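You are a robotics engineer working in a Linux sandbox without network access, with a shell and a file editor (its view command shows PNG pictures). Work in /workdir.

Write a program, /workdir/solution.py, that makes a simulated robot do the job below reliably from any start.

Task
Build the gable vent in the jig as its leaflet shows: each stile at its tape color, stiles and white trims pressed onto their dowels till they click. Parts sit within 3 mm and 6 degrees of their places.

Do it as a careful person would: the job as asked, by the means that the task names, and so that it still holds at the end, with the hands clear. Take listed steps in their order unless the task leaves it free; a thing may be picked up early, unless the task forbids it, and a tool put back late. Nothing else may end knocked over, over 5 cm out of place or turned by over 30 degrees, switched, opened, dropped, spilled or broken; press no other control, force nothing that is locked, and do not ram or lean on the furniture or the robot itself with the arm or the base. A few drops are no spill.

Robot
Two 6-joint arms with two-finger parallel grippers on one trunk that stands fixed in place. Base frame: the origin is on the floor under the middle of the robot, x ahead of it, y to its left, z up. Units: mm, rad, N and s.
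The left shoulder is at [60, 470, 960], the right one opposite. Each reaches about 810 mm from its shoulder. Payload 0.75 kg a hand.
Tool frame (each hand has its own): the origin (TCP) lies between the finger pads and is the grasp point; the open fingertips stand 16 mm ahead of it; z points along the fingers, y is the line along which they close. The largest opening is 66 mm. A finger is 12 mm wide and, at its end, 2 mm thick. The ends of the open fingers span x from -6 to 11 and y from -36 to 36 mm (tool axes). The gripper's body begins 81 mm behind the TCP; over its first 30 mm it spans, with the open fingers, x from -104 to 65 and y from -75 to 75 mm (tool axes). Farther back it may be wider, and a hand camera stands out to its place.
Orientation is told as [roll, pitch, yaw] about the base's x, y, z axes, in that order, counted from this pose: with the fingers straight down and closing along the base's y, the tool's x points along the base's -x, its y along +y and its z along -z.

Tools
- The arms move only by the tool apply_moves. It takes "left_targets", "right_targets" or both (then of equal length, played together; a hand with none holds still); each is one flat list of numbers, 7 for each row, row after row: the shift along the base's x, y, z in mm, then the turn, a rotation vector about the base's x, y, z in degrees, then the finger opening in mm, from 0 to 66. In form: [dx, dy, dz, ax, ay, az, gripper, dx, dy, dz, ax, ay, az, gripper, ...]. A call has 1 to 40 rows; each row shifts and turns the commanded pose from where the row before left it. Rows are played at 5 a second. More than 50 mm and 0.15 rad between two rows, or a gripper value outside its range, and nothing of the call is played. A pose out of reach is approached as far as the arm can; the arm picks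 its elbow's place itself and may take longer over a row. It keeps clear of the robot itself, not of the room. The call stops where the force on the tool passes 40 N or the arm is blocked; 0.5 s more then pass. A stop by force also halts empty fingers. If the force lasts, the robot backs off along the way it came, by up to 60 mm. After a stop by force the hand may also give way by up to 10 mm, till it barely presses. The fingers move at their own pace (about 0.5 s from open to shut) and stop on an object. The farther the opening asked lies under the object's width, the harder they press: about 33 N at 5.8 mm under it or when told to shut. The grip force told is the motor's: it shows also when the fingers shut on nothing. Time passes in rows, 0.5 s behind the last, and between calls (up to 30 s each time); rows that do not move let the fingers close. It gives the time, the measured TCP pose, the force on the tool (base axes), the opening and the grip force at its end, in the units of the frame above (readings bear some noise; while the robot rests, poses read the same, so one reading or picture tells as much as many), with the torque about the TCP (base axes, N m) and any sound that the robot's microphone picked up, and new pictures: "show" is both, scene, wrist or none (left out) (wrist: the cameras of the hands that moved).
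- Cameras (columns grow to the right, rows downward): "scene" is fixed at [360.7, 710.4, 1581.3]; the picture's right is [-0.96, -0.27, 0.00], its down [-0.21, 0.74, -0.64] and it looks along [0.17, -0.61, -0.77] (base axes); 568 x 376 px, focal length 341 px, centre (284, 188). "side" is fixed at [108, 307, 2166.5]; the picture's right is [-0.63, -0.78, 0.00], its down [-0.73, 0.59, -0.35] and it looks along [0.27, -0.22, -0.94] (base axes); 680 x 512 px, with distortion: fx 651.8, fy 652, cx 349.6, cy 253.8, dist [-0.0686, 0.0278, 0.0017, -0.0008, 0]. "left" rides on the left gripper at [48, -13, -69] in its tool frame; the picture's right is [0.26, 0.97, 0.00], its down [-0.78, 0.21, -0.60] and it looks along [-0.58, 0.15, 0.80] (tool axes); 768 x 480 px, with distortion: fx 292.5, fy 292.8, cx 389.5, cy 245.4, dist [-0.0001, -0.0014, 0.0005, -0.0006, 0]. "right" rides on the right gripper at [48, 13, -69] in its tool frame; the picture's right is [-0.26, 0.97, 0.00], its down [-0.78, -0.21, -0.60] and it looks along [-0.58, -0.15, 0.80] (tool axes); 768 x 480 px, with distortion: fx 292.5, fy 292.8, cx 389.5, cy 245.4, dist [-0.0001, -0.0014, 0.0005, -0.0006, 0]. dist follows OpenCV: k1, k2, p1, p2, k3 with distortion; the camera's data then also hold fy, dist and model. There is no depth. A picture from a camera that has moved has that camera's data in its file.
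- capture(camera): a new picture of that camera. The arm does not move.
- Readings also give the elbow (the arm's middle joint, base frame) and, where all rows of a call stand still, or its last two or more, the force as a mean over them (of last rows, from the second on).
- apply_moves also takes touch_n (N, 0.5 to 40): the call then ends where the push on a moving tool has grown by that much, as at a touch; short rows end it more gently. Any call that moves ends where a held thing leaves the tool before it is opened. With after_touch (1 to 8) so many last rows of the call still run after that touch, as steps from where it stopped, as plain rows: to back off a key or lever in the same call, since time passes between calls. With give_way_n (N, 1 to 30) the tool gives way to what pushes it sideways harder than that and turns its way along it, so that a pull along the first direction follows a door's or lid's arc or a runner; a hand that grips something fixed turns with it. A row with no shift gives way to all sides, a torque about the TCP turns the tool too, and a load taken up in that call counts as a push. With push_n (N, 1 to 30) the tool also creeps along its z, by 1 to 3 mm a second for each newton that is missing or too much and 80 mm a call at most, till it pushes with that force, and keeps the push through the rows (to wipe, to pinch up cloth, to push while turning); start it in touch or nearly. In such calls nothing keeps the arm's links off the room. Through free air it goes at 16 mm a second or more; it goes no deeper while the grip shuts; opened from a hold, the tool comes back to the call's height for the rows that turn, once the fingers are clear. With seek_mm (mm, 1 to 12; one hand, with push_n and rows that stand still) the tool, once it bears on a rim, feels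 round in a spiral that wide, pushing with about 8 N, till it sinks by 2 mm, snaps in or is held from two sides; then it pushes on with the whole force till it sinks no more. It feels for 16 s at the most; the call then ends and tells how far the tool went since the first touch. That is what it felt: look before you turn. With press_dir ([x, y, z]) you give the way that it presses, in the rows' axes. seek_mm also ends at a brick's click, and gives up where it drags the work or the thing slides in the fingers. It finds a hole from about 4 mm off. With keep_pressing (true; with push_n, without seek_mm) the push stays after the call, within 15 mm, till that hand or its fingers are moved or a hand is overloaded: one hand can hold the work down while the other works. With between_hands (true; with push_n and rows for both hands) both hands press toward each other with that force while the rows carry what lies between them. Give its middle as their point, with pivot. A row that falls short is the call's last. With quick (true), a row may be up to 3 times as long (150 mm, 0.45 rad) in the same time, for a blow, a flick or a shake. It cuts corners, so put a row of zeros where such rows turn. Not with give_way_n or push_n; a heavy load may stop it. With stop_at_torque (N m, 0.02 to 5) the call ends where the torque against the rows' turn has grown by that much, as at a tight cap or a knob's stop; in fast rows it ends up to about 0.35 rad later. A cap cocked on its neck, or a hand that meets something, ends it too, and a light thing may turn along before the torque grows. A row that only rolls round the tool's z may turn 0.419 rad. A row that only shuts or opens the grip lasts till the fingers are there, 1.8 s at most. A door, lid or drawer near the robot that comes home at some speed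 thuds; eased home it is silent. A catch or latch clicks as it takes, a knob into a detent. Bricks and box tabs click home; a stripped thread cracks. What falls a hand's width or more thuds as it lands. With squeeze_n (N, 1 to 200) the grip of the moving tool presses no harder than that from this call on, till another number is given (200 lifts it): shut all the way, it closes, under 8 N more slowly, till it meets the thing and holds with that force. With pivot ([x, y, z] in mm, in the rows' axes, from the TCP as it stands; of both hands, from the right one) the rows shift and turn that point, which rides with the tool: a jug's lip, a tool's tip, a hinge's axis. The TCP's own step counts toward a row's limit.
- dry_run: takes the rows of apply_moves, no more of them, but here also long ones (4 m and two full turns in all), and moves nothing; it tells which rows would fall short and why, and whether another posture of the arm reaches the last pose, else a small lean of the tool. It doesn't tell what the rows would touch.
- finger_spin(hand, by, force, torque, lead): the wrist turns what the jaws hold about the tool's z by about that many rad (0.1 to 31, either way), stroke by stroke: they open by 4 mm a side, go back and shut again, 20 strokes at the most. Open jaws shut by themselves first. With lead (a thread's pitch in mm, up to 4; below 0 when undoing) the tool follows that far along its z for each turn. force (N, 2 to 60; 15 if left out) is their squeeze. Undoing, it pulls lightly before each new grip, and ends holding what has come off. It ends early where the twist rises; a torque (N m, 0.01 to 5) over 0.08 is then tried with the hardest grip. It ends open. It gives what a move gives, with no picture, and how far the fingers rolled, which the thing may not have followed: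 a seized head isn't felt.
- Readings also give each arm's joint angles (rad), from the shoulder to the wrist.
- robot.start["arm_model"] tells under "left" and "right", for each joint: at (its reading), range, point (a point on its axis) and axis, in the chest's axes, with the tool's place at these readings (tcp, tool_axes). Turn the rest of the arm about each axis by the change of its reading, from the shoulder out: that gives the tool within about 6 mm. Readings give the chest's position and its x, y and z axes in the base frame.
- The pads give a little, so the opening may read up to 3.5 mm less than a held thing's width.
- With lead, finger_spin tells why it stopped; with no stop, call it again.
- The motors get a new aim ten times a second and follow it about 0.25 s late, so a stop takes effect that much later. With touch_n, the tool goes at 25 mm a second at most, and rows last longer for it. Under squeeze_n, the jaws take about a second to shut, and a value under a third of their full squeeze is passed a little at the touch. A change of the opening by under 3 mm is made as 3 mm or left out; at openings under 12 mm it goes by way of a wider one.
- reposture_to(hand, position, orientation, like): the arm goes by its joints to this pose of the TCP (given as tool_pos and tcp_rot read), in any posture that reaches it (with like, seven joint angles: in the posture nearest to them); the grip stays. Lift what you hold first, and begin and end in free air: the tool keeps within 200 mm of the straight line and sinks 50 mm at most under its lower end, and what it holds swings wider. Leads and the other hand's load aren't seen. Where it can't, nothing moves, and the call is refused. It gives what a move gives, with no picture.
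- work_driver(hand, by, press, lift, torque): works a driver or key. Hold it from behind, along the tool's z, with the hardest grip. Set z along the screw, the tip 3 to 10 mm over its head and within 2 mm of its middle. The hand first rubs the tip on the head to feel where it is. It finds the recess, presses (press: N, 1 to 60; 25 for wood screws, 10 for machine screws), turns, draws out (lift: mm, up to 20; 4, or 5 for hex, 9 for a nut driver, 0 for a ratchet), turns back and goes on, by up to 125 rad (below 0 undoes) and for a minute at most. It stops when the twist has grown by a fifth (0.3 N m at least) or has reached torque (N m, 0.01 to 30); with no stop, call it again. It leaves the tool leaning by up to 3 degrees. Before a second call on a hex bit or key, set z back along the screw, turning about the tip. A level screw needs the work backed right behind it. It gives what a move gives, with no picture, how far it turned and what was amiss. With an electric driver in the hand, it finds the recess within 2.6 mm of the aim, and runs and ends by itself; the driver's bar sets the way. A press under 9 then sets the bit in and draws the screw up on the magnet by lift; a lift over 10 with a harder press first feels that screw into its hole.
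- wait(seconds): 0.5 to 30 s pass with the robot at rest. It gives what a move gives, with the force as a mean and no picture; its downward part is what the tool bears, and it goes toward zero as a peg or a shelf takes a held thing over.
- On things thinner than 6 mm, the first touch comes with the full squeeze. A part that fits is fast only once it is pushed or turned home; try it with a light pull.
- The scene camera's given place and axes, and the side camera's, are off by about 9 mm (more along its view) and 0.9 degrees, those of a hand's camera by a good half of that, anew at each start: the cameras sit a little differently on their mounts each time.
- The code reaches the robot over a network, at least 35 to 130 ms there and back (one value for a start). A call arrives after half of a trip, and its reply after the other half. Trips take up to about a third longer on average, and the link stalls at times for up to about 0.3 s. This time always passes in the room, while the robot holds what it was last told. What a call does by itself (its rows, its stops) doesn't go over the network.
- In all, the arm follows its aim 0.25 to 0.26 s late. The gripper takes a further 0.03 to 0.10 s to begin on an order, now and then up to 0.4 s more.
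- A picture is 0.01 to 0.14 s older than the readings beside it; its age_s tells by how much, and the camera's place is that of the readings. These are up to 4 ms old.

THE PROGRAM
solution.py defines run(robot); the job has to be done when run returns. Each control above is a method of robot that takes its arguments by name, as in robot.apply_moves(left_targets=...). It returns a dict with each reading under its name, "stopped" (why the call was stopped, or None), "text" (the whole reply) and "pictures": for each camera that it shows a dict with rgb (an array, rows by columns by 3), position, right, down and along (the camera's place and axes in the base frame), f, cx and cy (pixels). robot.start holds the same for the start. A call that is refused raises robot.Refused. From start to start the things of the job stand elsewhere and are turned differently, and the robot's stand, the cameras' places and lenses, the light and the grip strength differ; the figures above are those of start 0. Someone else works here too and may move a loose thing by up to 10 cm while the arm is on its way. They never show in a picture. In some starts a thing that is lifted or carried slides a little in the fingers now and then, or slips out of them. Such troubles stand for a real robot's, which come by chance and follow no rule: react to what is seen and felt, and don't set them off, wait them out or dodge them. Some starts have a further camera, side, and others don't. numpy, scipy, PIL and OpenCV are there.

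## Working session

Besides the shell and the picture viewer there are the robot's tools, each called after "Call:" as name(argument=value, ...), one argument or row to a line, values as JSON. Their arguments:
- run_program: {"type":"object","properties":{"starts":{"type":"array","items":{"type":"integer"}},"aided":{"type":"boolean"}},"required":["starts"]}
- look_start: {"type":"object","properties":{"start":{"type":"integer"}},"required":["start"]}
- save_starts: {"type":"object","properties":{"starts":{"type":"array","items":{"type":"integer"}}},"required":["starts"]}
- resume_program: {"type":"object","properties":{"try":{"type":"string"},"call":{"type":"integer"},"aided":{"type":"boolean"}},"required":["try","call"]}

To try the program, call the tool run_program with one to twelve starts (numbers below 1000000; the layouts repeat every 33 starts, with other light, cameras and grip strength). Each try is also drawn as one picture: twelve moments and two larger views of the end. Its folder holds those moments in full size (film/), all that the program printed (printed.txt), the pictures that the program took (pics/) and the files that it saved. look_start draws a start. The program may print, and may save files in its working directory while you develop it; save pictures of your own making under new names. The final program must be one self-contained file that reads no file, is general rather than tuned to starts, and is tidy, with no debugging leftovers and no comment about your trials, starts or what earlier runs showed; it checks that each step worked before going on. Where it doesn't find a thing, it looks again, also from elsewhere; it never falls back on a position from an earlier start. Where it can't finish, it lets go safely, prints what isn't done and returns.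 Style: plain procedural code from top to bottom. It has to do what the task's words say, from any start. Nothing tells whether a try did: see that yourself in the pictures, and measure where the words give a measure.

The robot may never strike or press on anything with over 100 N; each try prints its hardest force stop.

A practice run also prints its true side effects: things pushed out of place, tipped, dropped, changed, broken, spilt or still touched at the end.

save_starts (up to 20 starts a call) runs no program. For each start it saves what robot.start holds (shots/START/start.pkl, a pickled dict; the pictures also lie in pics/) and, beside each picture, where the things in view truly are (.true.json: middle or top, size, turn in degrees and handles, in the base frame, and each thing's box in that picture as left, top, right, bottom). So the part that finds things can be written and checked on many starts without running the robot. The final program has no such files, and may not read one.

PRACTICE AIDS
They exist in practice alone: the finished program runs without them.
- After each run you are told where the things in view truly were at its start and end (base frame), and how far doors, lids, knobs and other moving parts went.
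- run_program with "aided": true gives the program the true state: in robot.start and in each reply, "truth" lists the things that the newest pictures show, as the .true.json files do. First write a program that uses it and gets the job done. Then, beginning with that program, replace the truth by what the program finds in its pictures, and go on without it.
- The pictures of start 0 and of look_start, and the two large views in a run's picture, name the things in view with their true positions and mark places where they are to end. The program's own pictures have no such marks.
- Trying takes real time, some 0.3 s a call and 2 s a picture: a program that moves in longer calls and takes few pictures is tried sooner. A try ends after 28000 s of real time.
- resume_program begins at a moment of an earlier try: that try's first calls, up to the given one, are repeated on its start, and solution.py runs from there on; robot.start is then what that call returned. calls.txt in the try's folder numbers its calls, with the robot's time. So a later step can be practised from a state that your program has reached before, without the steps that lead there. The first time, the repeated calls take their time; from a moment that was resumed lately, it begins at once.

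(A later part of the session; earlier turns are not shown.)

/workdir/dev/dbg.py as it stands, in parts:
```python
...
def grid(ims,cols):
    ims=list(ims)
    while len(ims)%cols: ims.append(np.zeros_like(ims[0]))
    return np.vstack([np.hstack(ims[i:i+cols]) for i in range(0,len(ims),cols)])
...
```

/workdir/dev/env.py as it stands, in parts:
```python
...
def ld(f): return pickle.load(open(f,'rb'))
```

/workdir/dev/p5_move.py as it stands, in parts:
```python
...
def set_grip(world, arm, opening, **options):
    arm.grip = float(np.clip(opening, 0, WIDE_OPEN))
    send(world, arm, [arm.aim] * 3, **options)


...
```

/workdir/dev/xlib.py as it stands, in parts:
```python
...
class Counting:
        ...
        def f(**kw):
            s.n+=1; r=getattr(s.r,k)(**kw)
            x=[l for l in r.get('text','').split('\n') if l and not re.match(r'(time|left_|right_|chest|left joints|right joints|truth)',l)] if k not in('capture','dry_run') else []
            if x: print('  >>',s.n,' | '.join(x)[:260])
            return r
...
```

```bash
cd /workdir; cat dev/p6_look.py dev/xlib.py dev/x4.py dev/mk.sh
```

```text
# ---------------------------------------------------------------- looking with the hands' cameras

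def blank_out(view, points):
    """Marks what a convex thing with these corners covers as unusable in the view."""
    local = carry(inv(view.T), points)
    near, far = local[local[:, 2] < 8], local[local[:, 2] >= 8]
    if len(far):
        t = (far[:, None, 2:] - 8) / (far[:, None, 2:] - near[None, :, 2:])
        local = np.vstack([far, (far[:, None] + t * (near[None] - far[:, None])).reshape(-1, 3)])
        pixels = local[:, :2] / local[:, 2:] * (view.fx, view.fy) + (view.cx, view.cy)
        cv2.fillConvexPoly(view.free, cv2.convexHull(np.clip(pixels, -9000, 9000).astype(np.int32)), 0.0)


def mask_arms(world, view):
    view.free[:] = 1
    view.free[:4] = view.free[-4:] = view.free[:, :4] = view.free[:, -4:] = 0
    tool = view.T @ inv(view.arm.mount)
    for side in (-1, 1):
        blank_out(view, carry(tool, finger_corners(view.opening, side, -50.0, 1.5)))
        blank_out(view, carry(tool, box(-30, 30, side * (view.opening / 2 + 2), side * (view.opening / 2 + 42), -85, -48)))
    other = other_arm(world, view.arm)
    for side in (-1, 1):
        blank_out(view, carry(tool_at(other), finger_corners(other.opening, side, grow=2.0)))
    for ball in arm_balls(other, other.q, BODY_BALLS):
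        blank_out(view, ball[:3] + 1.1 * ball[3] * BALL_CORNERS)


BALL_CORNERS = unit([(x, y, z) for x in (-1, 0, 1) for y in (-1, 0, 1) for z in (-1, 0, 1) if x or y or z])


def take_view(world, arm):
    view = make_view(world.robot.capture(camera=arm.side)["pictures"][arm.side])
    view.arm, view.q, view.opening, view.T = arm, arm.q, arm.opening, tool_at(arm) @ arm.mount
    mask_arms(world, view)
    return view


def camera_towards(arm, eyes, target, rolls, above=20.0):
    """Tool poses with the camera at the eyes, seeing the target so many degrees above the picture's middle."""
    along = unit(target - eyes)
    down = unit(EX - along * along[..., :1])
    T = np.zeros(eyes.shape[:-1] + (4, 4))
    T[..., :3, :3] = np.stack([np.cross(down, along), down, along], -1) @ turns(2, np.radians(rolls))
    T[..., :3, 3], T[..., 3, 3] = eyes, 1
    return T @ spin(EX, -above) @ inv(arm.mount)


def middle_of(body):
    return carry(body.T, (body.shape.lo + body.shape.hi) / 2)


def imagined_view(world, arm, q):
    view = Bag(**arm.lens, arm=arm, opening=arm.grip, T=tool_at(arm, q) @ arm.mount)
    view.free = np.ones((view.h, view.w), np.float32)
    mask_arms(world, view)
    return view


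def insight(world, view, body, centre):
    """How much a view would tell about a body's pose, as an information matrix."""
    e = visible_edges(view, body, [b for b in world.fixtures + world.parts if b.solid], 8.0)
    if len(e.at) < 4:
        return np.zeros((6, 6))
    draw_edges(e)
    rates = edge_rates(e, centre)
    return rates.T @ (rates * (e.weight * np.where(e.outline, 0.25, 0.08))[:, None])


def doubt_left(information, body):
    """The rms error (mm) at the ends of a body that this information leaves."""
    spread = np.linalg.inv(information + np.diag([0.1] * 3 + [800.0] * 3))
    reach = cross_matrix(0.6 * body.shape.hi[0] * body.T[:3, 0])
    return np.sqrt(np.trace(spread[:3, :3] + reach @ spread[3:, 3:] @ reach.T + 200 * spread[3:, 3:]))


def view_points(world, arm, target, distances, tilts=(5, 75), count=900):
    """Joint readings with room round the arm from which its camera sees the target."""
    tilt, bearing = np.radians(world.dice.uniform(*tilts, count)), world.dice.uniform(0, 2 * np.pi, count)
    eyes = target + world.dice.uniform(*distances, (count, 1)) * np.column_stack(
        [np.sin(tilt) * np.cos(bearing), np.sin(tilt) * np.sin(bearing), np.cos(tilt)])
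    q = joints_for(arm, camera_towards(arm, eyes, target, world.dice.uniform(-180, 180, count)))
    q = q[(leeway(q) > 0.04) & (np.abs(q[:, 3]) < 1.9) & (q[:, 4] > 0.35)]
    return q[clearance(world, arm, q) > 28] if len(q) else q


def go_and_look(world, arm, body, earlier=(), against=None, distances=(130, 300)):
    """Takes a picture from where it tells most about a body's pose, beyond what earlier views tell."""
    centre = middle_of(body)
    known = sum((insight(world, v, body, centre) for v in earlier), np.zeros((6, 6)))
    options = []
    for q in [arm.q] + list(view_points(world, arm, centre, distances)[:40]):
        view = imagined_view(world, arm, q)
        information = insight(world, view, body, centre)
        if against is not None:
            anchor = sum(insight(world, view, b, centre) for b in against) + np.diag([0.4] * 3 + [2e4] * 3)
            information = information - information @ np.linalg.solve(information + anchor, information)
        options.append((doubt_left(known + information, body) * (1 + 0.03 * np.abs(q - arm.q).max()), len(options), q))
    for _, index, q in sorted(options)[:6]:
        corners = route(world, arm, q) if index else []
        if corners is not None:
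            for corner in corners:
                swing(world, arm, corner)
            break
    return take_view(world, arm)


def finger_shape():
    shape = build_shape([(finger_corners(WIDE_OPEN, side, -12.0), DARK) for side in (-1, 1)])
    keep = np.r_[np.flatnonzero(shape.at[:, 2] > -11.9), np.repeat(np.flatnonzero(shape.at[:, 2] > 15.9), 3)]
    for field in ("at", "along", "n1", "n2", "stuff", "bevel"):
        setattr(shape, field, getattr(shape, field)[keep])
    return shape


def measure_fingers(arm, views):
    """Finds the open fingertips in the hand's own pictures, which ties the camera to the tool."""
    views = [Bag(**{**vars(v), "T": np.eye(4), "free": np.ones_like(v.free)}) for v in views]
    best = None
    for depth in (-7, 0, 7):
        fingers = Bag(shape=finger_shape(), T=inv(arm.mount))
        prior = tie(fingers, (5, 0.5))
        fingers.T = shift(0, 0, depth) @ fingers.T
        result = fit(views, [fingers], [prior], (14, 10, 6, 3, 1.5, 1))
        if support(result)[0] > 0.6 and (best is None or result.total > best):
            best, arm.fingers_seen = result.total, inv(fingers.T)


def sight_frame(world, view, doubt=(10, 5)):
    """Measures a view's pose against the frame. Gives whether that worked."""
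    start = view.T
    widths = (20, 14, 8, 5, 3, 1.5, 1, 1) if doubt[1] > 2 else (8, 5, 3, 1.5, 1, 1)
    result = fit([view], [world.frame], [tie(view, doubt, about=(0, 0, 85))], widths, [b for b in standing(world, [world.frame]) if b.solid])
    share, count = support(result)
    world.note("sight", view, result, share, count, result.strain)
    if share < 0.55 or count < 120 or result.strain > 40:
        view.T = start
        return False
    note_sight(world, view, result)
    return True


def view_tie(view, sigma=(1.0, 0.25)):
    return tie(view, sigma, about=(0, 0, 85))


def fit_loose(world, part, views, doubt=(8.0, 4.0)):
    """Fits a part that rests somewhere to the views. Gives the share and number of its edge points found."""
    level = pose(part.T[:3, :3].T)
    prior = tie(part, (doubt[0], doubt[0], 1.5, 1.5, 0.7, doubt[1]))
    widths = (16, 10, 6, 3, 1.5, 1) if doubt[0] > 4 else (6, 3, 1.5, 1)
    ties = [prior] + [view_tie(v, (0.6, 0.12)) for v in views if len(views) > 1]
    result = fit(views, [part], ties, widths, [b for b in standing(world, [part]) if b.solid])
    world.note("loose", views[-1], result, *support(result), result.strain)
    return support(result)


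def built(world):
    return [world.frame] + [p for p in world.parts if p.placed]


def fit_held(world, arm, views, doubt=(3.0, 2.0)):
    """Fits the held part to views that may also show the work. Gives the share and number of its points found."""
    part = arm.held
    widths = (12, 8, 5, 3, 1.5, 1) if doubt[0] > 2 else (5, 3, 1.5, 1)
    ties = [tie(part, doubt, about=inv(arm.hold)[:3, 3])] + [view_tie(v) for v in views]
    result = fit(views, [part] + built(world), ties, widths, [b for b in standing(world, built(world)) if b.solid])
    for view in views:
        world.note("held", view, result, *support(result, part, view), *support(result, world.frame, view), result.strain)
    arm.hold = inv(tool_at(arm)) @ part.T
    return support(result, part)

# ================= development helpers
import pickle, time, builtins
_LOG=open('log.txt','w',buffering=1)
def print(*a): builtins.print(*a,file=_LOG)
np.set_printoptions(precision=2, suppress=True, linewidth=200)
NAMES={'screen frame':'frame','blue taped stile':'blue stile','green taped stile':'green stile','cedar slat':'slat'}
def truth_list(t): return t['things'] if isinstance(t,dict) else t
def body_of(t):
    kind=NAMES.get(t['name'],t['name'])
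    if kind in SHAPES: sh=SHAPES[kind]
    else:
        sx,sy,sz=t['size']; sh=build_shape([(box(-sx/2,sx/2,-sy/2,sy/2,0,sz),WOOD)])
    return Bag(kind=kind,shape=sh,solid=kind in SHAPES,placed=False,T=flat(t['centre'][0],t['centre'][1],t['foot_top_z'][0],t['yaw']))
def dev_world(robot):
    world=Bag(robot=robot,arms=[make_arm(s,robot.start) for s in('left','right')],dice=np.random.default_rng(0),heard=0,log=[],n=0,texts=[])
    B=[body_of(t) for t in truth_list(robot.start['truth'])]
    world.frame=[b for b in B if b.kind=='frame'][0]
    world.fixtures=[b for b in B if b.kind=='frame' or b.kind not in SHAPES]
    world.parts=[b for b in B if b.kind!='frame' and b.kind in SHAPES]
    world.learn=0.5
    world.fixtures.append(Bag(kind='stand',solid=False,T=np.eye(4),shape=Bag(boxes=[(np.array([-400,-620,500.]),np.array([180,620,875.]))]+[(np.array([-10,y-70,800.]),np.array([130,y+70,1010.])) for y in(-470,470)])))
    world.note=make_note(world)
    return world
def dump(world,name):
    w=Bag(**{k:v for k,v in vars(world).items() if k not in('robot','note')})
    pickle.dump(w,open(name,'wb'))
def overlay(view, res=None, bodies=(), sc=1.0, crop=None):
    im=view.rgb[:,:,::-1].copy()
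    im=np.where(view.free[...,None]>0.99,im,im//2+np.array([40,0,0],np.uint8))
    im=cv2.resize(im,None,fx=sc,fy=sc,interpolation=cv2.INTER_CUBIC)
    es=[e for e in res.edges if e.view is view] if res is not None else [visible_edges(view,b,bodies) for b in bodies]
    for e in es:
        if not len(e.at): continue
        px=project(view,view.T,carry(e.body.T,e.at))[0]
        hit=getattr(e,'hit',np.ones(len(px)))
        for p,hh in zip(px,hit):
            q=(p+0.5)*sc-0.5
            cv2.circle(im,(int(q[0]*16),int(q[1]*16)),int(16*0.8),(255,255,0) if hh>0.12 else (255,0,255),-1,cv2.LINE_AA,4)
    if crop: im=im[int(crop[1]*sc):int(crop[3]*sc),int(crop[0]*sc):int(crop[2]*sc)]
    return im

import re
RESUME=None
class Counting:
    def __init__(s,r): s.r=r; s.n=0; s.start=r.start; s.Refused=r.Refused
    def __getattr__(s,k):
        def f(**kw):
            s.n+=1; r=getattr(s.r,k)(**kw)
            x=[l for l in r.get('text','').split('\n') if l and not re.match(r'(time|left_|right_|chest|left joints|right joints|truth)',l)] if k not in('capture','dry_run') else []
            if x: print('  >>',s.n,' | '.join(x)[:260])
            return r
        return f
def mark(world,name):
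    world.calls=world.robot.n; dump(world,name+'.pkl'); print('MARK',name,world.calls)
def make_note(world):
    def note(name,view,result,*more):
        world.n+=1
        print('  ',world.n,name,*[np.round(m,2) for m in more])
        cv2.imwrite(f'v{world.n:03d}_{name}.jpg',overlay(view,result))
    return note
def run(robot):
    robot=Counting(robot)
    if RESUME:
        world=pickle.load(open('/workdir/runs/'+RESUME+'.pkl','rb')); world.robot=robot; robot.n=world.calls; world.note=make_note(world)
    else: world=dev_world(robot)
    try: main(world)
    finally: dump(world,'world.pkl')
def first_calibration(world):
    c=world.frame.T[:3,3]+(0,0,14)
    for arm in world.arms: take_command(world,arm)
    for arm in world.arms:
        park(world,other_arm(world,arm)); views=[]
        Q=view_points(world,arm,c,(200,330),(5,50),2500); chosen=[arm.q]
        for k in range(6):
            d=np.linalg.norm((Q[:,None]-np.array(chosen))*[2,2,2,1,2,1],axis=2)
            q=Q[np.argmax(d[:,k>0:].min(1)) if k else np.argmin(d[:,0])]; chosen.append(q)
            travel(world,arm,tool_at(arm,q)); v=take_view(world,arm); p=v.T
            if sight_frame(world,v,(10,5) if len(arm.sights)<2 else (4,1.9)):
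                print('     pred err',np.round(gap(p,v.T,(0,0,85)),2)); calibrate(world,[arm]); views.append(v)
        measure_fingers(arm,views[:4]); print('fingers',pose_miss(inv(arm.mount),inv(arm.fingers_seen),carry(inv(arm.mount),(0,0,16)))*[1,1,1,57,57,57] if arm.fingers_seen is not None else None)
        calibrate(world,[arm]); print('err',arm.errors,'chi',(sight_misses(arm,world.frame.T)**2).sum().round(1))
def grasp_pose(x,z,lean,flip): return shift(x,0,z)@spin(EY,lean)@spin(EZ,180*flip)@spin(EY,180)
def part_of(world,kind,k=0): return [p for p in world.parts if p.kind==kind][k]
def err6(A,B): D=inv(B)@A; return np.r_[D[:3,3],np.degrees(rotvec(D))].round(1)
def xpick(world,arm,part,g,opening,width):
    T=part.T@g; arm.grip=66
    travel(world,arm,T@shift(0,0,-60)); v=take_view(world,arm); p=part.T.copy(); fit_loose(world,part,[v]); print('pick shift',err6(part.T,p))
    arm.grip=opening; T=part.T@g
    glide(world,arm,T@shift(0,0,-30)); settle(world,arm,T@shift(0,0,-30),1.5); glide(world,arm,T,6); m=settle(world,arm,T)
    set_grip(world,arm,0); print('picked miss',round(m,2),'opening',arm.opening,arm.squeeze,'moved',err6(tool_at(arm),T))
    arm.held=part; arm.hold=inv(g); arm.grip=0
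def truth_now(world,kind):
    r=world.robot.capture(camera='scene')
    return [(t['centre'],t['yaw'],t.get('tilt'),t['foot_top_z']) for t in truth_list(r['truth']) if NAMES.get(t['name'],t['name'])==kind]
def xhover(world,arm,p,goal,up):
    O=other_arm(world,arm)
    T=lambda: shift(0,0,up)@goal@inv(arm.hold)
    travel(world,arm,T()); settle(world,arm,T())
    v0=take_view(world,arm); v1=go_and_look(world,O,p,[v0],built(world))
    h=arm.hold; fit_held(world,arm,[v0,v1]); print('hold change',err6(arm.hold,h),'pose',err6(p.T,goal)); settle(world,arm,T())
def xseen(world,arm,p,goal,z=None):
    v=take_view(world,arm); keep=p.T.copy(); best=None
    for dz in ((0,4,8,12) if z is None else (z,)):
        p.T=goal@shift(0,0,dz); r=fit([v],[p]+[b for b in built(world) if b is not p],[tie(p,(3,2)),view_tie(v)],(8,5,3,1.5,1))
        if best is None or r.total>best[0]: best=(r.total,p.T.copy(),support(r,p))
    p.T=keep; print('   seen',err6(best[1],goal),np.round(best[2],2),truth_now(world,p.kind)); return best[1]
def save_view(v,name): pickle.dump(dict(rgb=v.rgb,T=v.T,free=v.free>0.5,side=v.arm.side,q=v.q,lens=v.arm.lens,opening=v.opening),open(name+'.pkl','wb'))
def xviews(world,arm,c,dist,tilts,n,name,sight=False):
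    Q=view_points(world,arm,np.array(c,float),dist,tilts,3000); E=(tool_at(arm,Q)@arm.mount)[:,:3,3]; chosen=[0]
    for k in range(n-1): chosen.append(np.argmax(np.linalg.norm(E[:,None]-E[chosen],axis=2).min(1)))
    for k,i in enumerate(chosen):
        try: travel(world,arm,tool_at(arm,Q[i]))
        except Setback as e: print('skip',e); continue
        save_view(take_view(world,arm),f'{name}{k:02d}')
RESUME='014_start7/blue'
def main(world):
    L,R=world.arms; p=part_of(world,'blue stile'); goal=world.frame.T@shift(0,-80,14); p.T=goal; p.placed=True
    world.raw=[]
    for x,lean,yaw in ((20,-20,0),(-30,-40,0),(100,10,20)):
        T=goal@shift(x,-3,44)@spin(EZ,yaw)@spin(EY,lean)@spin(EY,180)@shift(0,0,-16)
        travel(world,L,shift(0,0,25)@T); settle(world,L,shift(0,0,4)@T); a=L.aim
        for k in list(range(9))+[6,4,2,0]:
            A=shift(0,0,-3*k)@a; st=np.r_[A[:3,3]-L.aim[:3,3],0,0,0,0]
            r=world.robot.apply_moves(left_targets=list(st)+[0]*7*3); note_reply(world,r); L.aim=A
            world.raw.append((L.q,solve(L,A),L.force,r['left_ft_torque']))
        glide(world,L,shift(0,0,25)@T)
    set_grip(world,L,66); c=world.frame.T[:3,3]
    xviews(world,L,c+(-30,0,25),(170,240),(15,72),8,'fl'); 
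    xviews(world,L,(470,330,750),(200,300),(10,60),5,'tl'); park(world,L)
    xviews(world,R,c+(-30,0,25),(170,240),(15,72),8,'fr')
    xviews(world,R,(413,-237,765),(150,240),(5,70),10,'rack'); xviews(world,R,(520,-410,750),(180,260),(10,60),4,'tr')
    mark(world,'viewed')
#!/bin/bash
# usage: mk.sh files...  -> solution.py from the parts plus the given development files
cd /workdir; cat dev/p[0-9]_*.py "$@" > solution.py; python3 -c "import ast;ast.parse(open('solution.py').read())"
```

```bash
cd /workdir; python3 - <<'E'
s=open('dev/x4.py').read()
i=s.index("    world.raw=[]"); j=s.index("    set_grip(world,L,66)")
open('dev/x4.py','w').write(s[:i]+s[j:])
E
cat dev/x4.py; dev/mk.sh dev/xlib.py dev/x4.py; cat dev/mock.py dev/dbg.py dev/env.py dev/layouts.py; ls runs
```

```text
RESUME='014_start7/blue'
def main(world):
    L,R=world.arms; p=part_of(world,'blue stile'); goal=world.frame.T@shift(0,-80,14); p.T=goal; p.placed=True
    set_grip(world,L,66); c=world.frame.T[:3,3]
    xviews(world,L,c+(-30,0,25),(170,240),(15,72),8,'fl'); 
    xviews(world,L,(470,330,750),(200,300),(10,60),5,'tl'); park(world,L)
    xviews(world,R,c+(-30,0,25),(170,240),(15,72),8,'fr')
    xviews(world,R,(413,-237,765),(150,240),(5,70),10,'rack'); xviews(world,R,(520,-410,750),(180,260),(10,60),4,'tr')
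    mark(world,'viewed')
"""Offline stand-in: kinematics, a flat renderer and snap-on grasps.  usage: mock.py start [aided]"""
import sys,os,pickle,json,time,runpy,numpy as np,cv2
sys.path.insert(0,'/workdir/dev'); from layouts import layout
from scipy.spatial import ConvexHull
from types import SimpleNamespace as Bag
G={}
for f in ('p1_geom','p2_shapes','p3_vision','p4_arm','p5_move'):
    src=open(f'/workdir/dev/{f}.py').read().replace("return Bag(planes=planes,","return Bag(blocks=blocks,tapes=tapes,planes=planes,"); exec(src,G)
globals().update({k:v for k,v in G.items() if not k.startswith('__')})
COL={WOOD:(190,115,70),WHITE:(225,225,222),BLUE:(50,100,200),GREEN:(60,160,60),PINE:(215,180,130),DARK:(35,35,38),9:(150,140,122)}
NAMES={'screen frame':'frame','blue taped stile':'blue stile','green taped stile':'green stile','cedar slat':'slat','slat rack':'rack'}
def polys(blocks,tapes=()):
    out=[]
    for P,st in blocks:
        for f in faces_of(P):
            V=P[np.abs(P@f[:3]+f[3])<2e-2]
            if len(V)<3: continue
            c=V.mean(0); u=unit(V[0]-c); out.append((V[np.argsort(np.arctan2((V-c)@np.cross(f[:3],u),(V-c)@u))],f[:3],st))
    for c,n,st in tapes: out.append((np.array(c,float)+0.15*n,n,st))
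    return out
class Refused(Exception): pass
class Robot:
    Refused=Refused
    def __init__(s,start,aided):
        d=pickle.load(open(f'/workdir/shots/{start%33}/start.pkl','rb')); s.rng=np.random.default_rng(start); s.aided=aided; s.calls=s.pics=0; s.t=0
        s.arms={h:make_arm(h,d) for h in('left','right')}; s.lens=d['pictures']
        for a in s.arms.values(): set_errors(a,s.rng.normal(0,0.6,18)); a.aim=a.read.copy(); a.opening=66.; a.held=None; a.squeeze=0
        s.things=[]
        for t in layout(start%33):
            k=NAMES.get(t['name'],t['name']); T=flat(t['centre'][0],t['centre'][1],t['foot_top_z'][0],t['yaw'])
            if k in SHAPES: sh=SHAPES[k]; P=polys(sh.blocks+([(box(-110,110,-66,66,0,8),DARK)] if k=='frame' else []),sh.tapes)
            else: continue
            s.things.append(Bag(name=t['name'],kind=k,T=T,shape=sh,P=P,size=t['size']))
        s.frame=[t for t in s.things if t.kind=='frame'][0]
        s.start=dict(d,**s.reply()); s.start['pictures']={h:s.picture(h) for h in s.arms}
        s.start['truth']=layout(start%33) if aided else None
    def truth(s): return [dict(name=t.name,centre=list(t.T[:3,3].round(0)),yaw=heading(t.T),foot_top_z=[t.T[2,3],0]) for t in s.things]
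    def reply(s,stopped=None):
        r=dict(stopped=stopped,text='',time=s.t,pictures={})
        for h,a in s.arms.items():
            T=chain(a,a.q)[2]; m=-1 if h=='left' else 1
            r.update({h+'_tool_pos':list(T[:3,3]),h+'_tcp_rot':list(Rotation.from_matrix(T[:3,:3]@np.diag([-1.,1,-1])).as_euler('xyz')),h+'_joint angles':list(np.insert(a.q*[m,1,1,m,1,m],2,0)),h+'_opening':a.opening,h+'_grip_force':a.squeeze,h+'_wrist_force':[0,0,0]})
        return r
    def picture(s,h):
        a=s.arms[h]; C=tool_at(a)@a.mount; L=s.lens[h]; f,cx,cy=L['f'],L['cx'],L['cy']; fy=L.get('fy',f); s.pics+=1
        img=np.full((480,768,3),110,np.float32); Z=np.zeros((480,768),np.float32); Ci=inv(C); fx=s.frame.T[0,3]
        items=[(t.T,t.P) for t in s.things]+[(np.eye(4),polys([(box(fx-150,1200,-750,800,700,740),9)]))]
        for b in s.arms.values(): items.append((tool_at(b),polys([(finger_corners(b.opening,k,-50 if b is a else -81),DARK) for k in(-1,1)]+([] if b is a else [(box(-30,30,-75,75,-125,-81),DARK),(box(-104,60,-22,22,-140,-81),DARK)]))))
        for T,P in items:
            M=Ci@T
            for V,n,st in P:
                W=V@M[:3,:3].T+M[:3,3]; nn=M[:3,:3]@n; d=nn@W[0]
                if d>=-1e-6 or W[:,2].max()<6: continue
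                if W[:,2].min()<5:
                    O=[]
                    for p,q in zip(W,np.roll(W,-1,0)):
                        if p[2]>=5: O.append(p)
                        if (p[2]>=5)!=(q[2]>=5): O.append(p+(q-p)*(5-p[2])/(q[2]-p[2]))
                    W=np.array(O)
                px=W[:,:2]/W[:,2:]*(f,fy)+(cx,cy); lo=np.maximum(np.floor(px.min(0)),0).astype(int); hi=np.minimum(np.ceil(px.max(0))+1,(768,480)).astype(int)
                if (hi<=lo).any(): continue
                u,v=np.arange(lo[0],hi[0],dtype=np.float32)[None],np.arange(lo[1],hi[1],dtype=np.float32)[:,None]; m=True; c=px.mean(0)
                for p,q in zip(px,np.roll(px,-1,0)):
                    e=q-p; sg=np.sign(e[0]*(c[1]-p[1])-e[1]*(c[0]-p[0])); m=m&(sg*(e[0]*(v-p[1])-e[1]*(u-p[0]))>=0)
                iz=((u-cx)/f*nn[0]+(v-cy)/fy*nn[1]+nn[2])/d; sl=(slice(lo[1],hi[1]),slice(lo[0],hi[0])); m=m&(iz>Z[sl]); Z[sl][m]=iz[m]
                nw=T[:3,:3]@n; img[sl][m]=np.array(COL[st])*(0.72+0.25*nw[2]+0.08*nw[0]+0.05*nw[1])
        img=np.clip(cv2.GaussianBlur(img,(0,0),0.7)+s.rng.normal(0,1.5,(480,768,1)),0,255).astype(np.uint8); told=chain(a,a.q)[2]@a.told_mount
        return dict(rgb=img,position=told[:3,3],right=told[:3,0],down=told[:3,1],along=told[:3,2],f=f,fy=fy,cx=cx,cy=cy,dist=L.get('dist',np.zeros(5))*np.zeros(5))
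    def capture(s,camera): s.calls+=1; return dict(pictures={camera:s.picture(camera)} if camera in s.arms else {},truth=s.truth(),stopped=None,text='')
    def dry_run(s,**k): return dict(text='every row is in reach',stopped=None)
    def wait(s,seconds): s.t+=seconds; return s.reply()
    def reposture_to(s,hand,position,orientation,like=None):
        a=s.arms[hand]; a.aim=pose(Rotation.from_euler('xyz',orientation).as_matrix()@np.diag([-1.,1,-1]),position); return s.reply()
    def apply_moves(s,left_targets=None,right_targets=None,**o):
        s.calls+=1
        for h,rows in(('left',left_targets),('right',right_targets)):
            if rows is None: continue
            a=s.arms[h]; rows=np.array(rows,float).reshape(-1,7); s.t+=0.5+0.2*len(rows)
            if len(rows)>40 or np.linalg.norm(rows[:,:3],axis=1).max()>50 or np.linalg.norm(rows[:,3:6],axis=1).max()>8.59 or not np.isfinite(rows).all(): raise Refused('rows')
            for r in rows: a.aim=nudged(a.aim,np.r_[r[:3],np.radians(r[3:6])],a.aim[:3,3])
            if np.abs(rows[:,:6]).max()>1e-6:
                c=solve(a,a.aim); c=c-usual_sag(c)+s.rng.normal(0,0.0012,6); a.q=np.clip(a.q,c-1.05*PLAY,c+1.05*PLAY)
                if abs(a.q[3])>3.05 or abs(a.q[5])>3.05 or a.q[1]>1.23: print('MOCK joint limit',a.q)
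            g=rows[-1,6]; T=tool_at(a)
            if a.held is not None: a.held.T=T@a.hold
            if a.held is not None and g>a.opening+0.5:
                t=a.held; a.held=None; a.squeeze=0
                if all(b.held is not t for b in s.arms.values()): s.drop(t)
            if a.held is None:
                pad=np.array([(x,y,z) for x in(-4,0,4) for z in(2,8,14) for y in np.arange(-a.opening/2,a.opening/2,0.25)]).reshape(-1,3); hit=None
                for t in s.things:
                    if g<a.opening and len(pad) and t.kind not in('frame','rack'):
                        m=inside(t.shape.planes,carry(inv(t.T)@T,pad))
                        if m.any() and np.ptp(pad[m,1])>g: hit=t,pad[m,1].min(),pad[m,1].max()
                if hit: t,lo,hi=hit; a.held=t; a.opening=hi-lo-0.5; a.hold=shift(0,-(lo+hi)/2,0)@inv(T)@t.T; t.T=T@a.hold; a.squeeze=33
                else: a.opening=g
        return s.reply()
    def drop(s,t):
        if 'seats' in s.prog:
            for kind,T in s.prog['seats']():
                for flip in (np.eye(4),spin(EZ,180),shift(0,0,49)@spin(EX,180),shift(0,0,49)@spin(EY,180)):
                    W=s.frame.T@T@flip; D=inv(s.frame.T@T)@t.T@inv(flip)
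                    if kind==t.kind and np.abs(D[:2,3]).max()<4 and -8<D[2,3]<45 and gap(D,np.eye(4))[1]<8: t.T=W; print('MOCK seated',kind,D[:3,3].round(1),round(gap(D,np.eye(4))[1],1)); return
        k=np.argmax(np.abs(t.T[2,:3])); up=t.T[:3,k]*np.sign(t.T[2,k]); ax=np.cross(up,EZ); t.T=nudged(t.T,np.r_[0,0,0,unit(ax)*np.arccos(min(1,up[2]))],t.T[:3,3])
        low=carry(t.T,box(*np.column_stack([t.shape.lo,t.shape.hi]).ravel()))[:,2].min(); t.T[2,3]+=740-low; print('MOCK put down',t.kind,t.T[:3,3].round(0),'fell',round(low-740,1))
if __name__=='__main__':
    start=int(sys.argv[1]); d=f'/workdir/tmp/mock{start}'; os.system(f'rm -rf {d}'); os.makedirs(d); os.chdir(d); t=time.time()
    r=Robot(start,len(sys.argv)>2); r.prog=runpy.run_path('/workdir/solution.py'); r.prog['run'](r)
    print('mock done: calls',r.calls,'pics',r.pics,'sim',round(r.t),'cpu',round(time.time()-t))
def overlay(view, res=None, bodies=(), sc=1.0, crop=None):
    im=view.rgb[:,:,::-1].copy()
    im=np.where(view.free[...,None]>0.99,im,im//2+np.array([40,0,0],np.uint8))
    im=cv2.resize(im,None,fx=sc,fy=sc,interpolation=cv2.INTER_CUBIC)
    es=[e for e in res.edges if e.view is view] if res is not None else [visible_edges(view,b,bodies) for b in bodies]
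    for e in es:
        if not len(e.at): continue
        px=project(view,view.T,carry(e.body.T,e.at))[0]
        hit=getattr(e,'hit',np.ones(len(px)))
        for p,hh in zip(px,hit):
            q=(p+0.5)*sc-0.5
            cv2.circle(im,(int(q[0]*16),int(q[1]*16)),int(16*0.8),(255,255,0) if hh>0.12 else (255,0,255),-1,cv2.LINE_AA,4)
    if crop: im=im[int(crop[1]*sc):int(crop[3]*sc),int(crop[0]*sc):int(crop[2]*sc)]
    return im
def grid(ims,cols):
    ims=list(ims)
    while len(ims)%cols: ims.append(np.zeros_like(ims[0]))
    return np.vstack([np.hstack(ims[i:i+cols]) for i in range(0,len(ims),cols)])
R0=np.diag([-1.,1,-1])
def tool_of(S,h): return pose(Rotation.from_euler('xyz',S[h+'_tcp_rot']).as_matrix()@R0,S[h+'_tool_pos'])
def edge_report(results,body_shape,minn=60,thr=0.0):
    G={}
    for r in results:
        for e in r.edges:
            if e.body.shape is not body_shape: continue
            search_edges(e,6); miss,w=matched(e,1.8)
            X=e.at; base=project(e.view,e.view.T,carry(e.body.T,X))[0]
            sl=np.column_stack([((project(e.view,e.view.T,carry(e.body.T,X+0.1*a))[0]-base)*e.normal).sum(1) for a in np.eye(3)])*10
            for i in range(len(X)):
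                if w[i]<0.15: continue
                a=e.along[i]*np.sign(e.along[i][np.argmax(np.abs(e.along[i]))]); p=X[i]-a*(a@X[i])
                k=(int(e.stuff[i]),tuple(np.round(a,1)+0.),tuple(np.round(p/2)*2+0.)) if e.stuff[i]!=PINE else (4,(0,0,0),tuple(np.round(X[i][:2]/20)*20+0.))
                G.setdefault(k,[]).append((sl[i],miss[i],w[i],p if e.stuff[i]!=PINE else X[i]))
    for k in sorted(G):
        g=G[k]
        if len(g)<minn: continue
        A=np.array([x[0]*x[2]**.5 for x in g]); b=np.array([x[1]*x[2]**.5 for x in g])
        d=np.linalg.solve(A.T@A+np.eye(3)*0.02*np.trace(A.T@A),A.T@b)
        if np.linalg.norm(d)>thr: print(k[0],np.array(k[1]),np.mean([x[3] for x in g],0).round(1),len(g),'move',d.round(2),'rms px',np.std(b-A@d).round(2))
def plot(series,w=760,h=170,title='',lim=None):
    im=np.full((h,w,3),255,np.uint8); cols=[(0,0,220),(0,150,0),(220,0,0),(0,0,0),(200,0,200),(0,160,200)]
    lo,hi=lim or (min(np.nanmin(s) for s in series),max(np.nanmax(s) for s in series))
    Y=lambda v:(h-8-(np.asarray(v)-lo)/(hi-lo+1e-9)*(h-24))
    cv2.line(im,(0,int(Y(0))),(w,int(Y(0))),(200,200,200))
    for s,c in zip(series,cols):
        pts=np.column_stack([np.linspace(40,w-5,len(s)),Y(s)]).astype(np.int32); cv2.polylines(im,[pts],False,c,1,cv2.LINE_AA)
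    cv2.putText(im,f'{hi:.1f} {title}',(0,12),0,0.4,(0,0,0)); cv2.putText(im,f'{lo:.1f}',(0,h-4),0,0.4,(0,0,0))
    return im
def load_view(f):
    d=ld(f); L=d['lens']; T=d['T']
    v=make_view(dict(rgb=d['rgb'],position=T[:3,3],right=T[:3,0],down=T[:3,1],along=T[:3,2],f=L['fx'],fy=L['fy'],cx=L['cx'],cy=L['cy'],dist=L['dist']))
    v.free=d['free'].astype(np.float32); v.side=d['side']; v.q=d['q']; v.opening=d['opening']; return v
def err6(A,B): D=inv(B)@A; return np.r_[D[:3,3],np.degrees(rotvec(D))].round(2)
import glob,pickle,time,json,sys
for _f in sorted(glob.glob('/workdir/dev/p[0-9]_*.py'))+['/workdir/dev/dbg.py']:
    exec(compile(open(_f).read(),_f,'exec'))
np.set_printoptions(precision=2,suppress=True,linewidth=160)
def ld(f): return pickle.load(open(f,'rb'))
import json,glob,numpy as np
def layout(s):
    seen={}
    for f in glob.glob(f'/workdir/shots/{s}/pics/*.true.json'):
        for t in json.load(open(f))['things']:
            seen[(t['name'],tuple(t['centre']))]=t
    return sorted(seen.values(),key=lambda t:(t['name'],t['centre'][0]))
if __name__=='__main__':
  for s in range(33):
    L=layout(s); g=lambda n:[t for t in L if t['name'].startswith(n)]
    f=lambda t:f"{t['centre'][0]:.0f},{t['centre'][1]:.0f},{t['yaw']:.0f}"
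    print(s,'F',f(g('screen')[0])[:-4],'B',f(g('blue')[0]),'G',f(g('green')[0]),'L',*map(f,g('long')),'R',f(g('slat rack')[0]),'S',*map(f,g('short')), set(t['name'] for t in L)-{'end board','cedar slat','blue taped stile','green taped stile','long trim','short trim','screen frame','slat rack'} or '')
002_start1
004_start0
005_start7
006_start7
007_start12
007_start16
007_start2
008_start12
008_start2
009_start7
010_start7
011_start7
012_start7
013_start7
014_start7
015_start7
```

Call:
resume_program(
  try="014_start7",
  call=103,
  aided=true,
)

```text
start 7: the program ran to its end; ended at 385 s after 89 calls; force stops 0; side effects: none; picture: runs/016_start7/film.png
truly, at the start (base frame, mm): end board middle [481.0, -238.0, 773.0], turned -91.0 degrees; end board middle [515.0, -239.0, 773.0], turned -91.0 degrees; cedar slat middle [311.0, -236.0, 770.0], turned -91.0 degrees; cedar slat middle [345.0, -236.0, 770.0], turned -91.0 degrees; cedar slat middle [379.0, -237.0, 770.0], turned -91.0 degrees; cedar slat middle [413.0, -237.0, 770.0], turned -91.0 degrees; cedar slat middle [447.0, -238.0, 770.0], turned -91.0 degrees; blue taped stile middle [426.0, 241.0, 767.0], turned 0.0 degrees; green taped stile middle [508.0, 288.0, 767.0], turned 2.0 degrees; long trim middle [401.0, 371.0, 749.0], turned -4.0 degrees; long trim middle [568.0, 501.0, 749.0], turned -8.0 degrees; short trim middle [432.0, -420.0, 749.0], turned 176.0 degrees; short trim middle [615.0, -391.0, 749.0], turned -1.0 degrees; slat rack middle [413.0, -237.0, 750.0], turned -91.0 degrees; screen frame middle [430.0, 30.0, 753.0], turned -90.0 degrees; gable vent leaflet middle [698.0, -88.0, 873.0], turned -96.0 degrees
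truly, at the end (base frame, mm): end board middle [481.0, -238.0, 773.0], turned -91.0 degrees; end board middle [515.0, -239.0, 773.0], turned -91.0 degrees; cedar slat middle [311.0, -236.0, 770.0], turned -91.0 degrees; cedar slat middle [345.0, -236.0, 770.0], turned -91.0 degrees; cedar slat middle [379.0, -237.0, 770.0], turned -91.0 degrees; cedar slat middle [413.0, -237.0, 770.0], turned -91.0 degrees; cedar slat middle [447.0, -238.0, 770.0], turned -91.0 degrees; blue taped stile middle [352.0, 30.0, 779.0], turned -90.0 degrees; green taped stile middle [507.0, 288.0, 767.0], turned 2.0 degrees; long trim middle [401.0, 371.0, 749.0], turned -4.0 degrees; long trim middle [568.0, 501.0, 749.0], turned -8.0 degrees; short trim middle [432.0, -420.0, 749.0], turned 176.0 degrees; short trim middle [615.0, -391.0, 749.0], turned -1.0 degrees; slat rack middle [413.0, -237.0, 750.0], turned -91.0 degrees; gable vent leaflet middle [698.0, -88.0, 873.0], turned -96.0 degrees; screen frame middle [431.0, 30.0, 753.0], turned -90.0 degrees
```

View /workdir/start0/pics/000_scene.png

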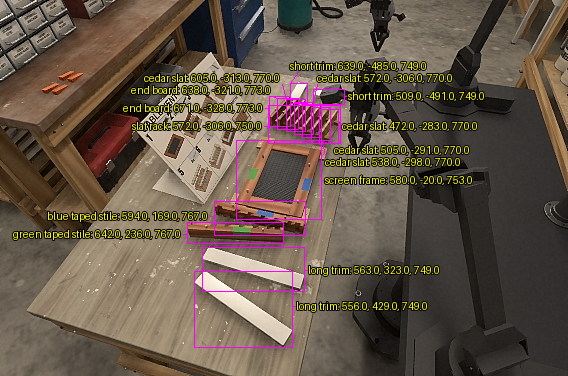

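```bash
cd /workdir; ls runs/016_start7 | tr '\n' ' '; cat > tmp/t20.py <<'E'
exec(open('/workdir/dev/env.py').read())
fs=sorted(glob.glob('/workdir/runs/016_start7/rack*.pkl'))
cv2.imwrite('/workdir/tmp/a.jpg',grid([cv2.resize(ld(f)['rgb'][:,:,::-1],None,fx=0.8,fy=0.8,interpolation=cv2.INTER_AREA) for f in fs[:9]],3))
fs=sorted(glob.glob('/workdir/runs/016_start7/f[lr]*.pkl'))
cv2.imwrite('/workdir/tmp/b.jpg',grid([cv2.resize(ld(f)['rgb'][:,:,::-1],None,fx=0.6,fy=0.6,interpolation=cv2.INTER_AREA) for f in fs],4))
E
python3 tmp/t20.py
```

```text
calls.txt film film.png fl00.pkl fl01.pkl fl02.pkl fl03.pkl fl04.pkl fl05.pkl fl06.pkl fl07.pkl fr00.pkl fr01.pkl fr02.pkl fr03.pkl fr04.pkl fr05.pkl fr06.pkl fr07.pkl log.txt pics printed.txt rack00.pkl rack01.pkl rack02.pkl rack03.pkl rack04.pkl rack05.pkl rack06.pkl rack07.pkl rack08.pkl rack09.pkl solution.py tl00.pkl tl01.pkl tl02.pkl tl03.pkl tl04.pkl tr00.pkl tr01.pkl tr02.pkl tr03.pkl viewed.pkl world.pkl 
```

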